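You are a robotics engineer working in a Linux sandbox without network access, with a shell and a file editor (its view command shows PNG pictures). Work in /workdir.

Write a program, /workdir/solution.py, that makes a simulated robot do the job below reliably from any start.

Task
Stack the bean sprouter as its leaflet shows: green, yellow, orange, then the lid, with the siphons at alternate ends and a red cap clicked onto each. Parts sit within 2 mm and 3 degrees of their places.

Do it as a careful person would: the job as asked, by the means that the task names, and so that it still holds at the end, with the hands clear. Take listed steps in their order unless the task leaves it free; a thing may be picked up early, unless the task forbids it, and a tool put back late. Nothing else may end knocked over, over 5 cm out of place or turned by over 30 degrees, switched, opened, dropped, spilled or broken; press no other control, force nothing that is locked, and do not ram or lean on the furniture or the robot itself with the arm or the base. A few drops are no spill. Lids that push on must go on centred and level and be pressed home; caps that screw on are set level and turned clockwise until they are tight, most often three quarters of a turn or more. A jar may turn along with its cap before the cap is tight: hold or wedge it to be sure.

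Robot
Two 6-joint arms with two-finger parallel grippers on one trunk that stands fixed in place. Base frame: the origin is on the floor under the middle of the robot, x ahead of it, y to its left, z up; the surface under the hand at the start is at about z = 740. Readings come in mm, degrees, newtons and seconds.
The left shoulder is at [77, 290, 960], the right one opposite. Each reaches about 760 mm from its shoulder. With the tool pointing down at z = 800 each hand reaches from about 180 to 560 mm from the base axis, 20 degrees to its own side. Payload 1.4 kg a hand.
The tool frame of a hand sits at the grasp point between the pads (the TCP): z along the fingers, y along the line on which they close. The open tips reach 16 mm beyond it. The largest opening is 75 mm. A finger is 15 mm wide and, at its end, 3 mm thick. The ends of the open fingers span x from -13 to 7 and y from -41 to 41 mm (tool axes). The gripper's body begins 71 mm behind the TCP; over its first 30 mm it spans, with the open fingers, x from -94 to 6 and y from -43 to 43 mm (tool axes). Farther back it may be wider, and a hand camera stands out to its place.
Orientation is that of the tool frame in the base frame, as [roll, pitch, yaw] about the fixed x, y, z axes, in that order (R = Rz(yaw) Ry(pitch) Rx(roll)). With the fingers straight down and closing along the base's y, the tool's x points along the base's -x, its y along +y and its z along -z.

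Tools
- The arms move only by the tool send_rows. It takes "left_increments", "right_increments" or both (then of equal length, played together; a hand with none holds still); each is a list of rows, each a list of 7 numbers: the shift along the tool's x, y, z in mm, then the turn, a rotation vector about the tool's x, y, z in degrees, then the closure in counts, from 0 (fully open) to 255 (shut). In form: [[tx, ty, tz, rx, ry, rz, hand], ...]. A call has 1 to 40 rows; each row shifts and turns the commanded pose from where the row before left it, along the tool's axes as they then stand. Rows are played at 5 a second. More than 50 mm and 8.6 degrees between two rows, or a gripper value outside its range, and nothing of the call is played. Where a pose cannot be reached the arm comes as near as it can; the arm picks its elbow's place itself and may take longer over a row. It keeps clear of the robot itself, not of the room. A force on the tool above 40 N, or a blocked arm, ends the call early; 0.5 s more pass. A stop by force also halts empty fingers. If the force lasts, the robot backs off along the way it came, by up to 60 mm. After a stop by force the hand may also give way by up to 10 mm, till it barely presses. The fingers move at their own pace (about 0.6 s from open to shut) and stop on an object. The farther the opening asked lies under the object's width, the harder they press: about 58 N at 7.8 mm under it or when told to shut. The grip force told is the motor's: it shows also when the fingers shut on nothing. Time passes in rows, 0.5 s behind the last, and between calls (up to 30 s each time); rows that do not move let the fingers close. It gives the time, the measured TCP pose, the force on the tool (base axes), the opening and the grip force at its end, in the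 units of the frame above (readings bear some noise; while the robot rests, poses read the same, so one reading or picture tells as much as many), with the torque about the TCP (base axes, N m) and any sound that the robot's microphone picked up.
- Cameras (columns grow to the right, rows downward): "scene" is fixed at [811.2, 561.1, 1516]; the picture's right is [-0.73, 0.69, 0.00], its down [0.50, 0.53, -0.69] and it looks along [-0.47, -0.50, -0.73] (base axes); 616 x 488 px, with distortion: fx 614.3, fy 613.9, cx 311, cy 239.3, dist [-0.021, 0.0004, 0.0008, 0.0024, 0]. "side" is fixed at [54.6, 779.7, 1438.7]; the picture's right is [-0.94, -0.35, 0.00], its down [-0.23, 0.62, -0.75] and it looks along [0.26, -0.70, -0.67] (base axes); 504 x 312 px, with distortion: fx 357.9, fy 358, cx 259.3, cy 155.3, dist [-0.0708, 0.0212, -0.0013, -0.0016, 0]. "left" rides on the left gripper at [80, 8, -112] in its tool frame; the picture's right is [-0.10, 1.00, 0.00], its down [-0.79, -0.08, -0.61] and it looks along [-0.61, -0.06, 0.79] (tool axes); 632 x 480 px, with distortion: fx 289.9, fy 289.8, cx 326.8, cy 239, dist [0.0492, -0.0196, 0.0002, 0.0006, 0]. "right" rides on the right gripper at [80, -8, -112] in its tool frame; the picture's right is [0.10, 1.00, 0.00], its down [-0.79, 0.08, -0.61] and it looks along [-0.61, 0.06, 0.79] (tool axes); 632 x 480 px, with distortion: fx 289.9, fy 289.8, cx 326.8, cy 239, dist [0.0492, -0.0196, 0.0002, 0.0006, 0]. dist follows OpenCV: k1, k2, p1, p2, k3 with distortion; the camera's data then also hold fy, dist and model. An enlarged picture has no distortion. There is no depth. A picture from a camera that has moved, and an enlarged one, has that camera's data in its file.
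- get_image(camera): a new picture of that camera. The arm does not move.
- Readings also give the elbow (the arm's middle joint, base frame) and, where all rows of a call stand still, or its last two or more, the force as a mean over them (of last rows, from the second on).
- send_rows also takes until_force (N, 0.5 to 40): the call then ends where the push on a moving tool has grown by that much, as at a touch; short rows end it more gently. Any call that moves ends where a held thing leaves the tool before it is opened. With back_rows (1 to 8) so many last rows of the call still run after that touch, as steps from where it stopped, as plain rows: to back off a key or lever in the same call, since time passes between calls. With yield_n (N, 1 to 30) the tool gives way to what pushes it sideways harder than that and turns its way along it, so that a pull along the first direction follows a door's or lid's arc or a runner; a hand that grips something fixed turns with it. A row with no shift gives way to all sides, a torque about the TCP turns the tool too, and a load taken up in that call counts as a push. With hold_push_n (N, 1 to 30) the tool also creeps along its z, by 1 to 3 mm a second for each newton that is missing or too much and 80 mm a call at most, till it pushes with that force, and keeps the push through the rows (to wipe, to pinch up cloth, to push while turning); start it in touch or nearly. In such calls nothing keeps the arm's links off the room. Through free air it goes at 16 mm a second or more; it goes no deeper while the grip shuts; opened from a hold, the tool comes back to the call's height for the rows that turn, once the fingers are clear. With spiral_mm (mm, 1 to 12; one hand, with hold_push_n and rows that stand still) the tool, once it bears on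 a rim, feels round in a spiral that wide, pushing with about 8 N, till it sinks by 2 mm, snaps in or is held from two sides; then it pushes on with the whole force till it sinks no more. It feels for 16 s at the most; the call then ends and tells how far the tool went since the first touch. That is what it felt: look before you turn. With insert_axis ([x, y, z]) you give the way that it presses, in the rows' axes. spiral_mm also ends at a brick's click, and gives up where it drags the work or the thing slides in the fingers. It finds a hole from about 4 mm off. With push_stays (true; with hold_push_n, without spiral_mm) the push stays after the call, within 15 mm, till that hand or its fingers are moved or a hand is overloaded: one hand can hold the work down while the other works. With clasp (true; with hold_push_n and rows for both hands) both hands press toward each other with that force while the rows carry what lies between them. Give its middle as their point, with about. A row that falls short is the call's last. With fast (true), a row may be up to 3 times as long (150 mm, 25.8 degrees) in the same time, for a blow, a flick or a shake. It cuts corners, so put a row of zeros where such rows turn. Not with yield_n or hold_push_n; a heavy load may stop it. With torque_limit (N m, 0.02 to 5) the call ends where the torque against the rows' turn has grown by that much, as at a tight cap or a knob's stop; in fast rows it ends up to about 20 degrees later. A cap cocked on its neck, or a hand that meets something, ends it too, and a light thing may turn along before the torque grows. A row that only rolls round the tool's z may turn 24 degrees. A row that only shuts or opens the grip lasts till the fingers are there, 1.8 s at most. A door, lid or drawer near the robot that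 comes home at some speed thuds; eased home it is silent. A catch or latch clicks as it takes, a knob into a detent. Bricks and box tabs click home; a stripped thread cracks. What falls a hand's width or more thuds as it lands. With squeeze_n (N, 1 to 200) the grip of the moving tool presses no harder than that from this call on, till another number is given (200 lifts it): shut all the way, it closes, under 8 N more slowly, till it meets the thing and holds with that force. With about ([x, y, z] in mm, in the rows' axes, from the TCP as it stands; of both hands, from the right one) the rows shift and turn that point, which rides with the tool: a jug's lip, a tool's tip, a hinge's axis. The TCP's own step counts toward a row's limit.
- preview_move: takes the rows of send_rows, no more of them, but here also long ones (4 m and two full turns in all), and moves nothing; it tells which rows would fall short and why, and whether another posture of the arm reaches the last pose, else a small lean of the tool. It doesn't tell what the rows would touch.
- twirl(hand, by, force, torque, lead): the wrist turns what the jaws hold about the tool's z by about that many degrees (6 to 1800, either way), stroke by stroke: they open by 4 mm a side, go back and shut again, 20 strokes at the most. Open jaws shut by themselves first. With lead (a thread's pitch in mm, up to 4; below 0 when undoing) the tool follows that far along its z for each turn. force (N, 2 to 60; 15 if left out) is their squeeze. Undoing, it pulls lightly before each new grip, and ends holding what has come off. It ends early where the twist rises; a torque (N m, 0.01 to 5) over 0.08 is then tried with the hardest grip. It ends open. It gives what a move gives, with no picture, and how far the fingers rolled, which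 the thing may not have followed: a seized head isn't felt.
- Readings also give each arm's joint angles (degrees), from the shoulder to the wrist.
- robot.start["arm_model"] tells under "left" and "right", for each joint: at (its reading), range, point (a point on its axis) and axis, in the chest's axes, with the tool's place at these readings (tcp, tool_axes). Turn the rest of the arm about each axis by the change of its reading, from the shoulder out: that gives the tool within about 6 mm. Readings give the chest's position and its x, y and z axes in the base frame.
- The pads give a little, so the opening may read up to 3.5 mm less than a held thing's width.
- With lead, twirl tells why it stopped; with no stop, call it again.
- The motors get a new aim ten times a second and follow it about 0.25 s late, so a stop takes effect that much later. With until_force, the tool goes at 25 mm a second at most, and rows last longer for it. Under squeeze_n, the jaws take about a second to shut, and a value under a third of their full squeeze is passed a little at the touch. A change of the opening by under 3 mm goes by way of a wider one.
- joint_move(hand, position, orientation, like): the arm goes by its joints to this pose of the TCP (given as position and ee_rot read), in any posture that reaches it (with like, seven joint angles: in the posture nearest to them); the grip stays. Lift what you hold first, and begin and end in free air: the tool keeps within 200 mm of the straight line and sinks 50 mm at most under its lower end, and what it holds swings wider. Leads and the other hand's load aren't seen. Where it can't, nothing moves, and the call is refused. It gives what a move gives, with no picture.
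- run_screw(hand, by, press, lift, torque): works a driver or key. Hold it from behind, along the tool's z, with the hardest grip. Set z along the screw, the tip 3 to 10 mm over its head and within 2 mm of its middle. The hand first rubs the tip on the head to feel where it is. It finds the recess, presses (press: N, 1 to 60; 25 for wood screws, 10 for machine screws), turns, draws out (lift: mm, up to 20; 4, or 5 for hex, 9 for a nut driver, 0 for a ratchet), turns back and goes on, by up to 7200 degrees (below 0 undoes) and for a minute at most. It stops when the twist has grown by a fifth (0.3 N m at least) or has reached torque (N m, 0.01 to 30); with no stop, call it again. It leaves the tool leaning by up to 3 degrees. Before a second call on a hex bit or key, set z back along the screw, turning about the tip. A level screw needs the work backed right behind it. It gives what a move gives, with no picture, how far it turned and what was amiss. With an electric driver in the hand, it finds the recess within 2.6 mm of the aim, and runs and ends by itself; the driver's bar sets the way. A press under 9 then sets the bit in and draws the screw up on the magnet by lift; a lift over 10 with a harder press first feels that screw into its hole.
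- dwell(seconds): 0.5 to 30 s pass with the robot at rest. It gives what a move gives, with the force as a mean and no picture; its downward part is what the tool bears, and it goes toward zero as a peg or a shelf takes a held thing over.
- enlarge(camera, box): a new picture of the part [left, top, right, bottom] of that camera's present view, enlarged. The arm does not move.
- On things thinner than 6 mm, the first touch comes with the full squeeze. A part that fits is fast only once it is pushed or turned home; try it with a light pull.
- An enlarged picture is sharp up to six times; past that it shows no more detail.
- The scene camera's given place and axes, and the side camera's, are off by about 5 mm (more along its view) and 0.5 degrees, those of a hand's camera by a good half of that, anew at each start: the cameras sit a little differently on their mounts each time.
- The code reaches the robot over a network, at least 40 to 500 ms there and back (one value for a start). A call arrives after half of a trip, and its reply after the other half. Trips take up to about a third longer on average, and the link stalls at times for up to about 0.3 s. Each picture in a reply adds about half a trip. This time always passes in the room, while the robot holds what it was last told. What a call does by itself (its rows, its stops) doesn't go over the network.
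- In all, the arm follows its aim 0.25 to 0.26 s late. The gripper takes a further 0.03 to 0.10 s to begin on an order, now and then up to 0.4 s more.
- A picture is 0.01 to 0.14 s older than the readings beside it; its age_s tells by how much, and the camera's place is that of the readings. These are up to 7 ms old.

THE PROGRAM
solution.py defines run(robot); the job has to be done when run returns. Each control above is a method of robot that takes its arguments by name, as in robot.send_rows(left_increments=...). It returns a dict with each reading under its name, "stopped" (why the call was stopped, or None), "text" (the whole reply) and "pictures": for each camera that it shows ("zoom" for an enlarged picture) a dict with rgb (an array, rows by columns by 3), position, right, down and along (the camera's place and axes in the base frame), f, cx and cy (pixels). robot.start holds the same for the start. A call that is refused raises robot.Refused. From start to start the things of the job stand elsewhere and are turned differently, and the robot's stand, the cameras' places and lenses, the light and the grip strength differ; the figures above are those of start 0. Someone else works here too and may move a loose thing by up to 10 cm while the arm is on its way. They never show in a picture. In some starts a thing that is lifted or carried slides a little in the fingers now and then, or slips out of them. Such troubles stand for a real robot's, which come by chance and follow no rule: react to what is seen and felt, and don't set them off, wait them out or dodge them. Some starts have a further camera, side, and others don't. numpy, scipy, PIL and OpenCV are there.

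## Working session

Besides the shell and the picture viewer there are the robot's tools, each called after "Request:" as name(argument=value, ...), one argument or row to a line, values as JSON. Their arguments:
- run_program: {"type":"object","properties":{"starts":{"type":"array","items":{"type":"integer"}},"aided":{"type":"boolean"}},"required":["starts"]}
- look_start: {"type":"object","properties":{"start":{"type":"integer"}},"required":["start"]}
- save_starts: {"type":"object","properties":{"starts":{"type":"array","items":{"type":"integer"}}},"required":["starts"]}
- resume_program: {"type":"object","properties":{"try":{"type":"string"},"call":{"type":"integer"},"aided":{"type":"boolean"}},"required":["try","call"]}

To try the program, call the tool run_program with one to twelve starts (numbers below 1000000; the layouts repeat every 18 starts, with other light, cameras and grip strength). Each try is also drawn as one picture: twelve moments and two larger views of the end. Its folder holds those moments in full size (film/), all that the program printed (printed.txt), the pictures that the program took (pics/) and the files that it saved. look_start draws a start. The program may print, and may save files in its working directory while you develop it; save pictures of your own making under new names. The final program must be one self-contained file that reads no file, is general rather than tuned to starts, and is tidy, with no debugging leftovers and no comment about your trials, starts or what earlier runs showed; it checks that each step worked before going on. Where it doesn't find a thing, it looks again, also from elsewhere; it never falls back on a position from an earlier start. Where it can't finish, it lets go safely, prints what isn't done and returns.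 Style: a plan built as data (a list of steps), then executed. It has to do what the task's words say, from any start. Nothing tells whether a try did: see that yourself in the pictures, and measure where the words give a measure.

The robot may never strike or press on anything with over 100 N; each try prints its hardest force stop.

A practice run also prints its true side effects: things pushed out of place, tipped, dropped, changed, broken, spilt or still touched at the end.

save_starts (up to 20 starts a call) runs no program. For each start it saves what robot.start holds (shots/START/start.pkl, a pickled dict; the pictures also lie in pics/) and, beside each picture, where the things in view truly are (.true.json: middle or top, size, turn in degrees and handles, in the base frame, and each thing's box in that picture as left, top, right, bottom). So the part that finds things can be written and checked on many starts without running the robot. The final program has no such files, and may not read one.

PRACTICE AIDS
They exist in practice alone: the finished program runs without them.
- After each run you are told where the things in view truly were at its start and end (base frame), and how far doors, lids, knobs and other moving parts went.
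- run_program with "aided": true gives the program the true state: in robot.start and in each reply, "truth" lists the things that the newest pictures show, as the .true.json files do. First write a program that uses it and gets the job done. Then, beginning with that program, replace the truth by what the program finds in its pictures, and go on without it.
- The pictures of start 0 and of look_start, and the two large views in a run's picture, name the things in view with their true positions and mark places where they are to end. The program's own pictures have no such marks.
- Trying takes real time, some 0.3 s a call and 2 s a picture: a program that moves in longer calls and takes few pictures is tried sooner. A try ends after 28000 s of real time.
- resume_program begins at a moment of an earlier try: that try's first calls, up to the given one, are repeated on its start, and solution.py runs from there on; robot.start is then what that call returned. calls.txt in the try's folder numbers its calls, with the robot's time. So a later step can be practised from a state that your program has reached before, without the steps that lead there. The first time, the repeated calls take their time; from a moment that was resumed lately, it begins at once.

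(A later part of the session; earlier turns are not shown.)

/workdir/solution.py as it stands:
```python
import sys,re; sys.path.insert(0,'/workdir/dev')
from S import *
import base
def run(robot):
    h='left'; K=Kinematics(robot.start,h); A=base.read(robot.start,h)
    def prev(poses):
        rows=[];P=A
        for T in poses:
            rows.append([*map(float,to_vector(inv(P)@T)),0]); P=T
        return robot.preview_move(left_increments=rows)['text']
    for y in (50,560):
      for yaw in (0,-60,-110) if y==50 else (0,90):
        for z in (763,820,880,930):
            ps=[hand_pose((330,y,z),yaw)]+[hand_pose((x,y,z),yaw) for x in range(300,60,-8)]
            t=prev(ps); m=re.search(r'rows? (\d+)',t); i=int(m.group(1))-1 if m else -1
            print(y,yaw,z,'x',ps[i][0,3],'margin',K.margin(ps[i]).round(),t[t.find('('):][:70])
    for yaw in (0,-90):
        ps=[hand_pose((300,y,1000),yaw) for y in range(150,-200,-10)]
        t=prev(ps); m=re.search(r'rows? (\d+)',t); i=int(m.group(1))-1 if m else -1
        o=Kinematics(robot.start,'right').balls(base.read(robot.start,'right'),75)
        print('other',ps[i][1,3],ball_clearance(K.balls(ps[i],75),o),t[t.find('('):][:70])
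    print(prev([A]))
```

```bash
cd /workdir; ls; ls dev dev/src runs; wc -l dev/src/*; cat dev/src/00_head.py dev/src/10_geometry.py
```

```text
dev
lay.py
mont.py
pics
runs
shots
solution.py
start0
dev:
S.py
__pycache__
base.py
build.py
col.py
src
t1.py
t2.py
t3.py
t4.py
t5.py
t6.py
util.py

dev/src:
00_head.py
10_geometry.py
20_vision.py
30_arm.py

runs:
002_start1
003_start9
004_start6
005_start6
006_start6
   33 dev/src/00_head.py
   85 dev/src/10_geometry.py
  302 dev/src/20_vision.py
  147 dev/src/30_arm.py
  567 total
"""Stacks the bean sprouter: three trays with their siphon caps, then the lid.

Lengths are in mm and angles in degrees; poses are 4 x 4 matrices.  A part's
frame lies in the middle of its underside, with x toward the siphon.
"""
import itertools
import math
from collections import namedtuple

import cv2
import numpy as np
from numpy.linalg import norm
from scipy import ndimage
from scipy.spatial.distance import cdist
from scipy.spatial.transform import Rotation

HANDS = ("left", "right")
TRAYS = ("green", "yellow", "orange")
BOXES = TRAYS + ("dish", "lid")

TABLE = 740.0
HALF = np.array([75.0, 55.0])
WALL = 3.0
FOOT = 8.0
TOP = {"green": 44.0, "yellow": 44.0, "orange": 44.0, "dish": 46.0, "lid": 11.0, "cap": 21.0}
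FLOOR = {"green": 11.0, "yellow": 11.0, "orange": 11.0, "dish": 3.0, "lid": 11.0}
HANDLE = np.array([25.0, 7.5, 32.0])
SIPHON = np.array([42.0, 0.0, 26.0])
CAP_RADIUS = 8.0
CAP_PROFILE = ((8.0, 0.0), (8.0, 18.5), (6.0, 21.0))
LEAFLET_WIDTH = 420.0
CELL = 4.0


# ---------------------------------------------------------------- geometry

def pose(R=np.eye(3), p=(0, 0, 0)):
    T = np.eye(4)
    T[:3, :3], T[:3, 3] = R, p
    return T


def shift(x=0.0, y=0.0, z=0.0):
    return pose(p=(x, y, z))


def rotation(vector):
    return cv2.Rodrigues(np.radians(np.asarray(vector, float)))[0]


def rotvec(T):
    return Rotation.from_matrix(T[:3, :3]).as_rotvec(degrees=True)


def turn(x=0.0, y=0.0, z=0.0):
    return pose(rotation((x, y, z)))


def inv(T):
    return pose(T[:3, :3].T, -T[:3, :3].T @ T[:3, 3])


def apply(T, points):
    return np.asarray(points, float) @ T[:3, :3].T + T[:3, 3]


def from_vector(v):
    return pose(rotation(v[3:]), v[:3])


def to_vector(T):
    return np.concatenate([T[:3, 3], rotvec(T)])


def level(x, y, z, yaw):
    return pose(rotation((0, 0, yaw)), (x, y, z))


def yaw_of(T):
    return math.degrees(math.atan2(T[1, 0], T[0, 0]))


def tilt_of(T):
    return math.degrees(math.acos(np.clip(T[2, 2], -1, 1)))


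def wrap(angle, period=360.0):
    return (angle + period / 2) % period - period / 2


def unit(v):
    return v / (norm(v, axis=-1, keepdims=True) + 1e-12)


def adjoint(T):
    """Carries a small motion (mm, degrees) from the frame T to its parent."""
    A = np.zeros((6, 6))
    A[:3, :3] = A[3:, 3:] = T[:3, :3]
    A[:3, 3:] = np.radians(np.cross(T[:3, 3], T[:3, :3].T).T)
    return A


def spread(*sigmas):
    return np.diag(np.square(np.array(sigmas, float)))


def between(A, B, s):
    return pose(A[:3, :3] @ rotation(s * rotvec(inv(A) @ B)), (1 - s) * A[:3, 3] + s * B[:3, 3])


def hand_pose(position, yaw=0.0, lean=0.0):
    """Fingers down; the camera faces along yaw and the tips lean that way."""
    return level(*position, yaw) @ turn(y=180 - lean)


def ramp(value, low, high):
    return np.clip((value - low) / (high - low), 0, 1)
```

```bash
cd /workdir; cat dev/src/20_vision.py
```

```text
# ------------------------------------------------------------------ vision

Fit = namedtuple("Fit", "pose information support seen")


class View:
    """A picture with its lens, the camera's pose and a mask of what is hidden."""

    def __init__(self, picture):
        self.rgb = picture["rgb"].astype(np.float32)
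        self.size = np.array(self.rgb.shape[1::-1])
        self.focal = np.array([picture["f"], picture.get("fy", picture["f"])])
        self.centre = np.array([picture["cx"], picture["cy"]]) - 0.5
        self.dist = np.array(picture.get("dist", np.zeros(5)), float)
        u, _, vt = np.linalg.svd(np.array([picture[k] for k in ("right", "down", "along")]).T)
        self.pose = pose(u @ vt, picture["position"])
        self.hidden = np.zeros(self.rgb.shape[:2], np.uint8)
        self.tones = {}

    def pixels(self, local):
        xy = np.clip(local[..., :2] / np.maximum(local[..., 2:], 1.0), -20, 20)
        x, y = xy[..., 0], xy[..., 1]
        k1, k2, p1, p2, k3 = self.dist
        r = np.minimum(x * x + y * y, 2.2)
        gain = 1 + r * (k1 + r * (k2 + r * k3))
        bent = np.stack([x * gain + 2 * p1 * x * y + p2 * (r + 2 * x * x),
                         y * gain + 2 * p2 * x * y + p1 * (r + 2 * y * y)], -1)
        return bent * self.focal + self.centre

    def project(self, points):
        return self.pixels(apply(inv(self.pose), points))

    def ray(self, pixel):
        flat = ((np.asarray(pixel, float) - self.centre) / self.focal).reshape(1, 1, 2)
        return self.pose[:3, :3] @ unit(np.append(cv2.undistortPoints(flat, np.eye(3), self.dist), 1))

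    def on_plane(self, pixel, z):
        ray = self.ray(pixel)
        return self.pose[:3, 3] + ray * (z - self.pose[2, 3]) / min(ray[2], -0.02)

    def scale(self, point):
        """Pixels to the millimetre at a point."""
        return self.focal[0] / max(apply(inv(self.pose), point)[2], 40.0)

    def sample(self, image, pixels, outside=0.0):
        flat = pixels.reshape(-1, pixels.shape[-2], 2).astype(np.float32)
        values = cv2.remap(image, flat, None, cv2.INTER_LINEAR, borderValue=outside)
        return values.reshape(pixels.shape[:-1] + image.shape[2:])

    def shows(self, pixels):
        return self.sample(self.hidden, pixels, 255) == 0

    def hide(self, points, margin=2.0):
        """Masks the convex hull of the points."""
        hull = cv2.convexHull(np.round(self.project(points)).astype(np.int32))
        cv2.fillConvexPoly(self.hidden, hull, 255)
        width = 2 * margin * self.scale(np.mean(points, 0))
        cv2.polylines(self.hidden, [hull], True, 255, int(np.clip(width, 1, 200)))

    def tone(self, kind):
        """A picture that is near 1 on a part's colour and near 0 on the table."""
        if kind not in self.tones:
            red, green, blue = np.log(cv2.GaussianBlur(self.rgb, (0, 0), 0.6) + 6).transpose(2, 0, 1)
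            a, b = red - green, green - blue
            if kind == "green":
                tone = ramp(-a, -0.05, 0.3) * ramp(b, -0.05, 0.12)
            elif kind == "yellow":
                tone = ramp(b - a, 0.08, 0.5) * ramp(a, -0.15, 0.0) * ramp(a, 0.6, 0.4)
            elif kind == "orange":
                tone = ramp(a + 0.4 * b, 0.35, 0.95) * ramp(a, 0.25, 0.42) * ramp(a - b, 0.55, 0.3)
            elif kind == "cap":
                tone = ramp(a - b, 0.12, 0.55) * ramp(a, 0.2, 0.45)
            else:
                tone = ramp(blue, 3.7, 5.3) * ramp(np.hypot(a, b), 0.45, 0.1)
            self.tones[kind] = tone.astype(np.float32)
        return self.tones[kind]


def corners(kind, grow=0.0):
    half = (np.full(2, CAP_RADIUS) if kind == "cap" else HALF) + grow
    return np.array(list(itertools.product((-half[0], half[0]), (-half[1], half[1]), (0, TOP[kind]))))


def box_edges(kind, eye, step=4.0):
    """Edge samples seen from the eye: points, tangents, outward ways, whether on the outline, weights."""
    top, bottom = TOP[kind], 0.0 if kind == "dish" else FOOT
    up = np.array([0.0, 0.0, 1.0])
    edges = []

    def add(middle, tangent, half, outward, outline, weight=1.0):
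        count = max(int(2 * half / step), 2)
        points = middle + np.linspace(-half, half, count)[:, None] * tangent
        edges.append([points] + [np.repeat([v], count, 0) for v in (tangent, outward, outline, weight)])

    normals = np.array([[1.0, 0, 0], [0, 1, 0], [-1, 0, 0], [0, -1, 0]])
    facing = [eye @ n > HALF[i % 2] for i, n in enumerate(normals)]
    for i, n in enumerate(normals):
        along, out, half = normals[(i + 1) % 4], HALF[i % 2], HALF[(i + 1) % 2]
        slope = (eye @ n - out) / max(eye[2] - top, 1.0)
        if facing[i]:
            add(n * out + up * bottom, along, half - 3, n - up, True, 1.0 if kind == "lid" else 0.5)
            if kind != "lid" and slope > 0.1:
                add(n * out + up * top, along, half - 3, n, False, 0.7)
        else:
            add(n * out + up * top, along, half - 3, n + up, True)
        if kind == "lid":
            add(n * (HANDLE[i % 2] - 1) + up * (HANDLE[2] - 1), along, HANDLE[(i + 1) % 2] - 3, n, False, 0.03)
        else:
            add(n * (out - WALL) + up * top, along, half - 7, -n, False, 0.7)
            if facing[i] != facing[(i + 1) % 4]:
                add(n * out + along * half + up * (top + bottom) / 2, up, (top - bottom) / 2 - 3, n + along, True, 0.5)
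    return [np.concatenate(column) for column in zip(*edges)]


def cap_edges(kind, eye):
    """Samples of a cap's outline, in the form of box_edges."""
    up = np.array([0.0, 0.0, 1.0])
    ahead = math.atan2(eye[1], eye[0])
    angles = ahead + np.radians(np.arange(3, 360, 6))
    radial = np.stack([np.cos(angles), np.sin(angles), 0 * angles], 1)
    faces = [0 * radial - up, radial, radial + 0.8 * up, 0 * radial + up]
    edges = []
    for (radius, height), lower, upper in zip(CAP_PROFILE, faces, faces[1:]):
        points = radius * radial + height * up
        on = np.sum((eye - points) * lower, 1) * np.sum((eye - points) * upper, 1) < 0
        edges.append([points[on], np.cross(up, radial)[on], (lower + upper)[on]])
    if norm(eye[:2]) > 2 * CAP_RADIUS:
        for side in (-1, 1):
            angle = ahead + side * math.acos(CAP_RADIUS / norm(eye[:2]))
            out = np.tile([math.cos(angle), math.sin(angle), 0], (20, 1))
            edges.append([CAP_RADIUS * out + np.linspace(1, 17, 20)[:, None] * up, 0 * out + up, out])
    points, tangents, outward = (np.concatenate(column) for column in zip(*edges))
    return points, tangents, outward, np.ones(len(points), bool), np.ones(len(points))


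def measure_edges(view, kind, pixels, normals, outline, reach):
    """For each sample: how far along its normal the picture's edge lies, and how clear it is."""
    fine = reach <= 4
    pitch = 0.5 if fine else max(1.0, reach / 20)
    pad = 4
    count = int(math.ceil(reach / pitch))
    steps = np.arange(-count - pad, count + pad + 1) * pitch
    tangents = normals[:, ::-1] * (1, -1)
    lines = pixels[:, None] + steps[None, :, None] * normals[:, None]
    strips = [lines + side * tangents[:, None] for side in (-1.5, 0, 1.5)]
    tone = np.mean([view.sample(view.tone(kind), s) for s in strips], 0)
    free = ndimage.minimum_filter1d(view.shows(lines), 2 * pad + 1, axis=1)[:, pad:-pad]
    fall = ndimage.correlate1d(tone, np.r_[np.ones(pad), 0, -np.ones(pad)] / pad, axis=1)[:, pad:-pad]
    steps = steps[pad:-pad]
    if fine:
        colour = np.mean([view.sample(view.rgb, s) for s in strips], 0)
        slope = (colour[:, pad - 1:-pad - 1] - colour[:, pad + 1:-pad + 1]) / (colour.mean((1, 2), keepdims=True) + 20)
        score = np.where(outline[:, None], norm(slope, axis=2) * ramp(fall, 0.0, 0.12), 1.7 * slope.mean(2))
        low, high = 0.03, 0.12
    else:
        score, low, high = fall * outline[:, None], 0.05, 0.25
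    best = np.argmax(score * free * (1 - 0.4 * (steps / reach) ** 2), 1)
    inner = np.clip(best, 1, len(steps) - 2)
    rows = np.arange(len(best))
    before, peak, after = (score[rows, inner + k] for k in (-1, 0, 1))
    offset = steps[inner] + pitch * np.clip(0.5 * (before - after) / np.minimum(before - 2 * peak + after, -1e-6), -1, 1)
    clarity = ramp(peak, low, high) * (best == inner) * free[rows, inner - 1] * free[rows, inner + 1]
    return offset, clarity, free[:, count]


def fit_pose(view, kind, guess, doubt, reach, blocks=(), balls=np.zeros((0, 4))):
    """Fits a part's edges to the picture, from a guess with the covariance doubt, good to reach mm."""
    camera = inv(view.pose)
    prior = np.linalg.inv(doubt + 1e-6 * np.eye(6))
    scale = view.scale(apply(guess, (0, 0, TOP[kind])))
    widest = float(np.clip(reach * scale, 5, 90))
    schedule = list(np.geomspace(widest, 5, 2 + int(math.log(widest / 5, 1.5)))) + [3, 2, 2]
    T = guess
    for width in schedule:
        local = camera @ T
        edges = cap_edges if kind == "cap" else box_edges
        points, tangents, outward, outline, weight = edges(kind, inv(local)[:3, 3])
        pixels = view.pixels(apply(local, points))
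        flow = np.stack([view.pixels(apply(local, points + 0.1 * e)) - pixels for e in np.eye(3)], -1) * 10
        normals = unit(np.einsum("nij,nj->ni", flow, tangents))[:, ::-1] * (1, -1)
        normals *= np.sign(np.einsum("ni,nij,nj->n", normals, flow, outward))[:, None]
        offset, clarity, free = measure_edges(view, kind, pixels, normals, outline, width)
        free &= in_sight(view.pose[:3, 3], apply(T, points), blocks, balls)
        push = np.einsum("ni,nij->nj", normals, flow)
        J = np.hstack([push, np.radians(np.cross(points, push))])
        drift = to_vector(inv(guess) @ T)
        noise = max(math.hypot(1.2, scale * (0.15 if kind == "cap" else 0.8)), width / 2.5)
        step = np.zeros(6)
        for tolerance in (0.8, 0.5, 0.3, 0.25, 0.2):
            miss = offset - J @ step
            w = weight * clarity * free / (1 + (miss / (tolerance * width)) ** 2) / noise ** 2
            information = J.T @ (w[:, None] * J)
            step = np.linalg.solve(information + prior, J.T @ (w * offset) - prior @ drift)
        T = T @ from_vector(step)
    hit = (np.abs(offset - J @ step) < max(0.8, 0.35 * scale ** 0.75)) & (clarity > 0.2)
    view.debug = (pixels, normals, offset, hit, free, points, outline, offset - J @ step, push)  # DEV
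    counted = np.where(outline, 1.0, 0.4)
    return Fit(T, information, (counted * hit)[free].sum() / max(counted[free].sum(), 1.0), free.mean())


def plan_view(view, image, z, yaw=0.0):
    """The picture laid on the plane at height z, on a grid turned by yaw, and the grid's points."""
    steps = np.arange(-640, 641, CELL)
    grid = np.stack(np.meshgrid(steps, steps, indexing="ij") + (np.zeros((len(steps),) * 2),), -1)
    points = apply(level(450, 50, z, yaw), grid)
    pixels = view.project(points)
    return view.sample(image, pixels), view.shows(pixels), points


def turned(image, yaw):
    middle = (image.shape[0] - 1) / 2
    return cv2.warpAffine(image.astype(np.float32), cv2.getRotationMatrix2D((middle, middle), -yaw, 1), image.shape)


def box_candidates(view, kind, z, count=4):
    """The level poses at height z whose outlines best match the part's colour."""
    planes = [plan_view(view, view.tone(kind), z + h) for h in (TOP[kind], 0 if kind == "dish" else FOOT)]
    points = planes[0][2]
    middle = points.mean((0, 1))
    steps = points[:, 0, 0] - middle[0]
    cells = np.round(HALF / CELL).astype(int)
    yaws = np.arange(0, 180, 5.0)
    scores = []
    for yaw in yaws:
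        eye = apply(turn(z=-yaw), view.pose[:3, 3] - middle)
        top, bottom = (turned(np.where(seen, tone, np.nan), yaw) for tone, seen, _ in planes)
        score = 0
        for axis, sign in itertools.product((0, 1), (-1, 1)):
            facing = np.expand_dims(sign * (eye[axis] - steps) > 0, 1 - axis)
            tone = np.where(facing, bottom, top)
            fall = np.nan_to_num(ramp(np.roll(tone, sign, axis) - np.roll(tone, -sign, axis), 0.04, 0.25), nan=0.25)
            fall = ndimage.uniform_filter1d(ndimage.maximum_filter1d(fall, 3, axis) + fall, 2 * cells[1 - axis], 1 - axis)
            score = score + np.roll(fall, -sign * cells[axis], axis) / 8
        filled = cv2.blur(np.nan_to_num(ramp(top, 0.05, 0.3), nan=0.3), tuple(2 * cells[::-1]))
        scores.append(turned(score * ramp(filled, 0.3, 0.85), -yaw))
    best = np.max(scores, 0) * (points[..., 0] > 130) * (points[..., 0] < 800)
    peaks = np.argwhere((best == ndimage.maximum_filter(best, 17)) & (best > 0.3))
    peaks = sorted(map(tuple, peaks), key=lambda cell: -best[cell])[:count]
    return [level(*points[cell][:2], z, yaws[np.argmax([s[cell] for s in scores])]) for cell in peaks]


def red_spots(view):
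    """The middle pixel and the area of each red patch."""
    mask = ndimage.binary_closing(view.tone("cap") > 0.55) & (view.hidden == 0)
    _, _, stats, middles = cv2.connectedComponentsWithStats(mask.astype(np.uint8))
    return [(middle, area) for middle, area in zip(middles[1:], stats[1:, cv2.CC_STAT_AREA]) if area >= 12]


def siphon_contrast(view, T):
    """How much whiter the picture is where the tray at T has its siphon than all round it."""
    angles = np.radians(np.arange(0, 360, 30))
    ring = np.stack([np.cos(angles), np.sin(angles), 0 * angles], 1)
    middles = SIPHON + np.vstack([[0, 0, 0], 1.5 * ring])[:, None]
    white = np.log(view.rgb.min(2) + 20)
    inner, outer = (view.sample(white, view.project(apply(T, middles + r * ring))) for r in (1.5, 8.5))
    return float((inner.mean(1) - np.percentile(outer, 80, axis=1)).max())


def leaflet_foot(view):
    """The middle of the leaflet's lower edge, with x away from the robot, and how well it matches."""
    red, green, _ = np.log(cv2.GaussianBlur(view.rgb, (0, 0), 0.6) + 6).transpose(2, 0, 1)
    half = round(LEAFLET_WIDTH / 2 / CELL)
    best = (None, 0.0)
    for yaw in np.arange(-15, 15.1, 1.5):
        colour, seen, points = plan_view(view, np.dstack([red - green, green]), TABLE, yaw)
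        warmth = np.where(seen & (colour[..., 1] > 3.6), colour[..., 0], np.nan)
        step = ramp(np.roll(warmth, 2, 0) - np.roll(warmth, -1, 0), 0.04, 0.13)
        edge = np.nan_to_num(step * ramp(np.roll(warmth, 4, 0), 0.1, 0.17), nan=0.35)
        along = ndimage.uniform_filter1d(edge, 2 * half, 1)
        beside = ndimage.uniform_filter1d(edge, 10, 1)
        score = along - 0.08 * (np.roll(beside, half + 6, 1) + np.roll(beside, -half - 6, 1))
        score *= (points[..., 0] > 450) & (points[..., 0] < 950) & (np.abs(points[..., 1] - 80) < 300)
        cell = np.unravel_index(np.argmax(score), score.shape)
        if score[cell] > best[1]:
            best = (level(*points[cell], yaw), float(score[cell]))
    return best


def finger_hulls(gap):
    """Convex pieces of the hand as its own camera sees it: both fingertips first."""
    sections = [[(x, y, z) for x, y in ((front, 0), (front, thick), (back, 0))]
                for z, front, back, thick in ((16, 3, -7, 3), (-10, 6, -28, 6.5), (-44, 6, -66, 22), (-66, 6, -90, 29))]
    fingers = [(np.array(a + b) + (0, gap / 2, 0)) * (1, side, 1)
               for a, b in zip(sections, sections[1:]) for side in (-1, 1)]
    return fingers + [np.array(list(itertools.product((6, -40), (-70, 70), (-62, -100))))]


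def fingertip_shift(view, outline):
    """By how many pixels the dark fingertip lies off the outline, or None where it can't be told."""
    low = np.round(outline.min(0)).astype(int) - 8
    size = np.round(outline.max(0)).astype(int) - low + (8, -12)
    template = np.zeros(size[::-1] * 4, np.float32)
    cv2.fillConvexPoly(template, cv2.convexHull(np.round((outline - low + 0.5) * 4 - 0.5).astype(np.int32)), 1)
    template = cv2.resize(template, tuple(size), interpolation=cv2.INTER_AREA)
    patch = view.rgb[low[1] - 15:low[1] + size[1] + 15, low[0] - 15:low[0] + size[0] + 15]
    grey = ramp(patch[..., :2].max(2) - 0.6 * patch[..., 2], 55, 25).astype(np.float32)
    match = cv2.matchTemplate(grey, template, cv2.TM_CCOEFF_NORMED)
    _, quality, _, place = cv2.minMaxLoc(cv2.resize(match, None, fx=5, fy=5, interpolation=cv2.INTER_LANCZOS4))
    view.quality = quality  # DEV
    return (np.array(place) - 2) / 5 - 15 if quality > 0.9 else None
```

```bash
cd /workdir; cat dev/src/30_arm.py; cat dev/base.py dev/util.py dev/build.py
```

```text
# ------------------------------------------------------ arms and their shapes

class Kinematics:
    """One arm: a turning base, three pitching joints, a wrist swing and the tool's roll."""

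    def __init__(self, start, hand):
        model = start["arm_model"][hand]
        chest = pose(np.array(start["chest axes"]).T, start["chest position"])
        self.moving = [i for i, (low, high) in enumerate(model["range"]) if high > low]
        self.at = np.array(model["at"])[self.moving]
        self.limits = np.array(model["range"])[self.moving]
        self.points = apply(chest, np.array(model["point"])[self.moving])
        self.axes = unit(np.array(model["axis"])[self.moving] @ chest[:3, :3].T)
        self.home = chest @ pose(Rotation.from_matrix(np.array(model["tool_axes"]).T).as_matrix(), model["tcp"])
        self.base = self.points[0]
        wrist = self.points[5] + self.axes[5] * ((self.points[4] - self.points[5]) @ self.axes[5])
        self.wrist = apply(inv(self.home), wrist)
        self.shoulder = np.array([norm(self.points[1, :2] - self.base[:2]), self.points[1, 2]])
        self.links = norm(np.diff(np.vstack([self.points[1:4], wrist]), axis=0), axis=1)
        swing = np.cross(self.home[:3, 2], self.axes[1]) @ self.axes[4]
        self.signs = np.sign([self.axes[0, 2], 1, 1, 1, swing, self.axes[5] @ self.home[:3, 2]])
        self.zero = self.at - self.signs * self.solve(self.home)[0]

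    def forward(self, joints):
        T = np.eye(4)
        for axis, point, angle in zip(self.axes, self.points, joints - self.at):
            R = rotation(axis * angle)
            T = T @ pose(R, point - R @ point)
        return T @ self.home

    def solve(self, T):
        """For one or many poses: the links' angles, the reach to spare, and shoulder, elbow and wrist."""
        up = np.array([0.0, 0.0, 1.0])
        wrist = T[..., :3, :3] @ self.wrist + T[..., :3, 3]
        out = unit((wrist - self.base) * (1, 1, 0))
        across, along = np.cross(up, out), T[..., :3, 2]
        swing = np.sum(along * across, -1)
        last = unit(along - swing[..., None] * across)
        shoulder = self.base * (1, 1, 0) + out * self.shoulder[0] + up * self.shoulder[1]
        knuckle = wrist - self.links[2] * last
        span = knuckle - shoulder
        a, b, c = self.links[0], self.links[1], norm(span, axis=-1)
        bend = np.arccos(np.clip((c * c - a * a - b * b) / (2 * a * b), -1, 1))
        upper = np.arctan2(np.sum(span * out, -1), span[..., 2]) - np.arctan2(b * np.sin(bend), a + b * np.cos(bend))
        pitch = np.arctan2(np.sum(last * out, -1), last[..., 2]) % (2 * np.pi)
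        roll = np.arctan2(np.sum(T[..., :3, 0] * across, -1), np.sum(T[..., :3, 1] * across, -1))
        angles = [np.arctan2(out[..., 1], out[..., 0]), upper, bend, pitch - upper - bend, np.arcsin(swing), roll]
        elbow = shoulder + a * (out * np.sin(upper)[..., None] + up * np.cos(upper)[..., None])
        return np.degrees(np.stack(angles, -1)), a + b - c, np.stack([shoulder, elbow, knuckle], -2)

    def inverse(self, T):
        return self.zero + self.signs * self.solve(T)[0]

    def margin(self, T):
        """Degrees left to the nearest joint limit, or mm to full stretch if that is less."""
        angles, spare, _ = self.solve(T)
        joints = self.zero + self.signs * angles
        return np.minimum(np.minimum(joints - self.limits[:, 0], self.limits[:, 1] - joints).min(-1), spare)

    def balls(self, poses, gap):
        """Balls (x, y, z, radius) that cover the hand and the arm at each of the poses."""
        poses = np.reshape(poses, (-1, 4, 4))
        shoulder, elbow, knuckle = self.solve(poses)[2].transpose(1, 0, 2)
        links = [a + (b - a) * s for a, b in ((shoulder, elbow), (elbow, knuckle)) for s in (0.4, 0.7, 1)]
        links = np.dstack([np.stack(links, 1), np.tile([45, 45, 55, 45, 50, 55], (len(poses), 1))])
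        return np.hstack([place_balls(poses, hand_balls(gap)), links])

    def arc(self, A, B):
        """Poses from A to B that swing about the base and turn the hand the way its joint allows."""
        ends = []
        for T in (A, B):
            x, y, z = apply(T, self.wrist) - self.base
            bearing = math.degrees(math.atan2(y, x))
            yaw = math.degrees(math.atan2(-T[0, 1], T[1, 1]))
            ends.append((np.array([bearing, math.hypot(x, y), z, bearing + wrap(yaw - bearing)]), turn(z=-yaw) @ T))
        (a, rest_a), (b, rest_b) = ends
        turning = max(abs(b[3] - a[3]), norm(rotvec(inv(rest_a) @ rest_b)))
        poses = []
        for s in np.linspace(0, 1, 2 + int(max(norm(B[:3, 3] - A[:3, 3]) / 25, turning / 6)))[1:]:
            bearing, radius, z, yaw = a + (b - a) * s
            R = (turn(z=yaw) @ between(rest_a, rest_b, s))[:3, :3]
            poses.append(pose(R, self.base + apply(turn(z=bearing), (radius, 0, z)) - R @ self.wrist))
        return poses


def hand_balls(gap):
    finger = [(x, y, z, r) for z, xs, y, r in ((13, (1, -3), 2, 3), (4, (2, -5, -12), 3, 4),
                                               (-8, (1, -11, -22), 4.5, 5.5), (-24, (-2, -17, -32), 8, 9),
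                                               (-48, (-8, -32, -58), 13, 15)) for x in xs]
    balls = [(x, side * (gap / 2 + y), z, r) for x, y, z, r in finger for side in (-1, 1)]
    balls += [(x, y, -82, 25) for x in (-17, -44, -71) for y in (-24, 24)]
    balls += [(-44, 0, -125, 36), (-44, 0, -175, 58), (10, 0, -120, 14), (48, 0, -120, 14), (88, 0, -122, 26)]
    return np.array(balls, float)


def place_balls(poses, balls):
    centres = np.einsum("nij,mj->nmi", poses[:, :3, :3], balls[:, :3]) + poses[:, None, :3, 3]
    return np.dstack([centres, np.tile(balls[:, 3], (len(poses), 1))])


def part_blocks(kind, T, solid=False):
    """A part as blocks, each a pose with half sizes."""
    (x, y), top = HALF, TOP[kind]
    if kind == "cap":
        blocks = [((0, 0, top / 2), (CAP_RADIUS - 1, CAP_RADIUS - 1, top / 2))]
    elif kind == "lid":
        blocks = [((0, 0, top / 2), (x, y, top / 2)), ((0, 0, HANDLE[2] / 2), (*HANDLE[:2], HANDLE[2] / 2))]
    elif solid:
        blocks = [((0, 0, top / 2), (x, y, top / 2))]
    else:
        blocks = [((0, 0, FLOOR[kind] / 2), (x, y, FLOOR[kind] / 2))]
        for side in (-1, 1):
            blocks += [((side * (x - WALL / 2), 0, top / 2), (WALL / 2, y, top / 2)),
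                       ((0, side * (y - WALL / 2), top / 2), (x, WALL / 2, top / 2))]
    return [(T @ shift(*centre), np.array(half)) for centre, half in blocks]


def clearance(balls, blocks):
    """The least distance from each set of balls to the blocks."""
    least = np.full(balls.shape[:-2], 1e3)
    for T, half in blocks:
        beyond = np.abs(apply(inv(T), balls[..., :3])) - half
        distance = norm(np.maximum(beyond, 0), axis=-1) + np.minimum(beyond.max(-1), 0)
        least = np.minimum(least, (distance - balls[..., 3]).min(-1))
    return least


def ball_clearance(balls, others):
    others = others.reshape(-1, 4)
    distance = cdist(balls.reshape(-1, 4)[:, :3], others[:, :3]) - others[:, 3]
    return (distance.min(1).reshape(balls.shape[:-1]) - balls[..., 3]).min(-1)


def in_sight(eye, points, blocks, balls):
    """Which of the points no block or ball hides from the eye."""
    way = unit(points - eye)
    length = norm(points - eye, axis=1) - 3
    nearest = np.clip(way @ (balls[:, :3] - eye).T, 0, length[:, None])
    clear = (norm(eye + nearest[..., None] * way[:, None] - balls[:, :3], axis=2) > balls[:, 3] + 2).all(1)
    for T, half in blocks:
        origin, slope = apply(inv(T), eye), way @ T[:3, :3] + 1e-9
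        low, high = (-half - origin) / slope, (half - origin) / slope
        enter, leave = np.minimum(low, high).max(1), np.maximum(low, high).min(1)
        clear &= (enter > leave) | (enter > length) | (leave < 0)
    return clear

import numpy as np, pickle
from scipy.spatial.transform import Rotation as Rot
def pose(R=np.eye(3), p=(0,0,0)):
    T=np.eye(4); T[:3,:3]=R; T[:3,3]=p; return T
def inv(T):
    return pose(T[:3,:3].T, -T[:3,:3].T@T[:3,3])
def rv(v): return Rot.from_rotvec(v,degrees=True).as_matrix()
def torv(R): return Rot.from_matrix(R[:3,:3]).as_rotvec(degrees=True)
def Rz(a): return rv([0,0,a])
def Ry(a): return rv([0,a,0])
def Rx(a): return rv([a,0,0])
DOWN=np.diag([-1.,1,-1])
def tool(p,yaw=0,tilt=0): return pose(Rz(yaw)@DOWN@Ry(-tilt),p)
def read(r,h): return pose(Rot.from_euler('xyz',r[h+'_ee_rot'],degrees=True).as_matrix(), r[h+'_position'])
def campose(p):
    R=np.array([p['right'],p['down'],p['along']]).T
    u,_,vt=np.linalg.svd(R); return pose(u@vt,p['position'])
class Kin:
    def __init__(s,start,h):
        m=start['arm_model'][h]; k=[0,1,3,4,5,6]; s.k=k
        C=pose(np.array(start['chest axes']).T,start['chest position'])
        s.at=np.array(m['at'])[k]; s.rng=np.array(m['range'])[k]
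        s.pt=np.array(m['point'])[k]@C[:3,:3].T+C[:3,3]; s.ax=np.array(m['axis'])[k]@C[:3,:3].T
        s.ax/=np.linalg.norm(s.ax,axis=1)[:,None]
        s.T0=C@pose(np.array(m['tool_axes']).T,m['tcp'])
    def fk(s,q):
        T=np.eye(4)
        for a,p,d in zip(s.ax,s.pt,np.asarray(q)-s.at):
            R=rv(a*d); T=T@pose(R,p-R@p)
        return T@s.T0
class Bot:
    def __init__(s,robot):
        s.r=robot; s.last=robot.start; s.cmd={h:read(robot.start,h) for h in ('left','right')}; s.g={'left':0,'right':0}; s.log=[('start',None,robot.start,dict(s.cmd))]
    def rows(s,h,T,step=30,turn=6,hold=0):
        A=s.cmd[h]; d=T[:3,3]-A[:3,3]; w=torv(A[:3,:3].T@T[:3,:3])
        n=int(max(1,np.ceil(np.linalg.norm(d)/step),np.ceil(np.linalg.norm(w)/turn)))
        out=[];P=A
        for i in range(1,n+1):
            N=pose(A[:3,:3]@rv(w*i/n),A[:3,3]+d*i/n); D=inv(P)@N; P=N
            out.append([*map(float,D[:3,3]),*map(float,torv(D)),s.g[h]])
        s.cmd[h]=T.copy()
        return out+[[0,0,0,0,0,0,s.g[h]]]*hold
    def send(s,h,rows,**kw):
        for i in range(0,len(rows),40):
            s.last=s.r.send_rows(**{h+'_increments':rows[i:i+40]},**kw)
            s.log.append(('move',h,s.last,dict(s.cmd)))
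            if s.last['stopped']: print('STOP',s.last['stopped']); break
        return s.last
    def go(s,h,T,step=30,turn=6,hold=0,**kw):
        return s.send(h,s.rows(h,T,step,turn,hold),**kw)
    def grip(s,h,g,**kw):
        s.g[h]=g; return s.send(h,[[0,0,0,0,0,0,g]],**kw)
    def show(s,h,tag=''):
        M=read(s.last,h); C=s.cmd[h]
        print(tag,h,'cmd',C[:3,3].round(1),'err',(M[:3,3]-C[:3,3]).round(1),torv(M[:3,:3]@C[:3,:3].T).round(1),'F',s.last[h+'_ft_force'],'gap',s.last[h+'_finger_gap'],s.last[h+'_gripper_force'],'t',s.last['time_s'],[ (k,v) for k,v in s.last.items() if 'sound' in k or 'hear' in k])
    def pic(s,cam,box=None):
        r=s.r.get_image(camera=cam) if box is None else s.r.enlarge(camera=cam,box=[int(b) for b in box])
        p=list(r['pictures'].values())[0]
        s.log.append(('pic',cam,dict(pic=p,last={k:v for k,v in s.last.items() if k!='pictures'},truth=r.get('truth')),dict(s.cmd)))
        return p
    def save(s): pickle.dump(s.log,open('log.pkl','wb'))
def truth(r,name): return [t for t in r['truth'] if name in t['name']]
import sys; sys.path.insert(0,'/workdir/dev')
import pickle, json, glob, time
from S import *
import base
np.set_printoptions(precision=2,suppress=True,linewidth=200)
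def draw(v,k=1,im=None):
    if im is None: im=cv2.resize(v.rgb.astype(np.uint8),None,fx=k,fy=k,interpolation=cv2.INTER_CUBIC)
    px,n,o,hit,free=v.debug[:5]
    for p,h,f in zip(px,hit,free):
        if f: cv2.circle(im,tuple(((p+.5)*k-.5).round().astype(int)),1,(0,255,255) if h else (255,0,255),-1)
    return im
def mont(ims,n,f='pics/a.png',sc=1):
    h=max(i.shape[0] for i in ims); w=max(i.shape[1] for i in ims)
    M=np.zeros((h*((len(ims)+n-1)//n),w*n,3),np.uint8)
    for k,i in enumerate(ims): M[k//n*h:k//n*h+i.shape[0],k%n*w:k%n*w+i.shape[1]]=i
    cv2.imwrite('/workdir/'+f,cv2.resize(M,None,fx=sc,fy=sc,interpolation=cv2.INTER_AREA)[...,::-1])
def loadpic(f):
    p=json.load(open(f.replace('.png','.json'))); p['rgb']=cv2.imread(f)[...,::-1].copy(); return p
NAMES={'green seed tray':'green','yellow seed tray':'yellow','orange seed tray':'orange','sprouter drip dish':'dish','sprouter lid':'lid','siphon cap':'cap','sprouter leaflet':'leaflet'}
def start(s):
    st=pickle.load(open(f'/workdir/shots/{s}/start.pkl','rb')); th={}
    for f in glob.glob(f'/workdir/shots/{s}/pics/*.true.json'):
        for t in json.load(open(f))['things']: th[(t['name'],tuple(t['centre']))]=t
    return st,things(th.values())
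def things(ts):
    out={'cap':[]}
    for t in ts:
        k=NAMES.get(t['name']); T=level(*t['centre'][:2],t['foot_top_z'][0],t['yaw'])
        if k=='cap': out[k].append(T)
        elif k: out[k]=T
    return out
import glob,sys
def build(dev=True):
    out=''
    for f in sorted(glob.glob('/workdir/dev/src/*.py')):
        if not dev and 'dev' in f.split('/')[-1]: continue
        out+=''.join(l for l in open(f) if dev or '# DEV' not in l)
    return out.rstrip()+'\n'
if __name__=='__main__':
    open('/workdir/dev/S.py','w').write(build())
    if len(sys.argv)>1: open('/workdir/solution.py','w').write(build(sys.argv[1]=='dev'))
```

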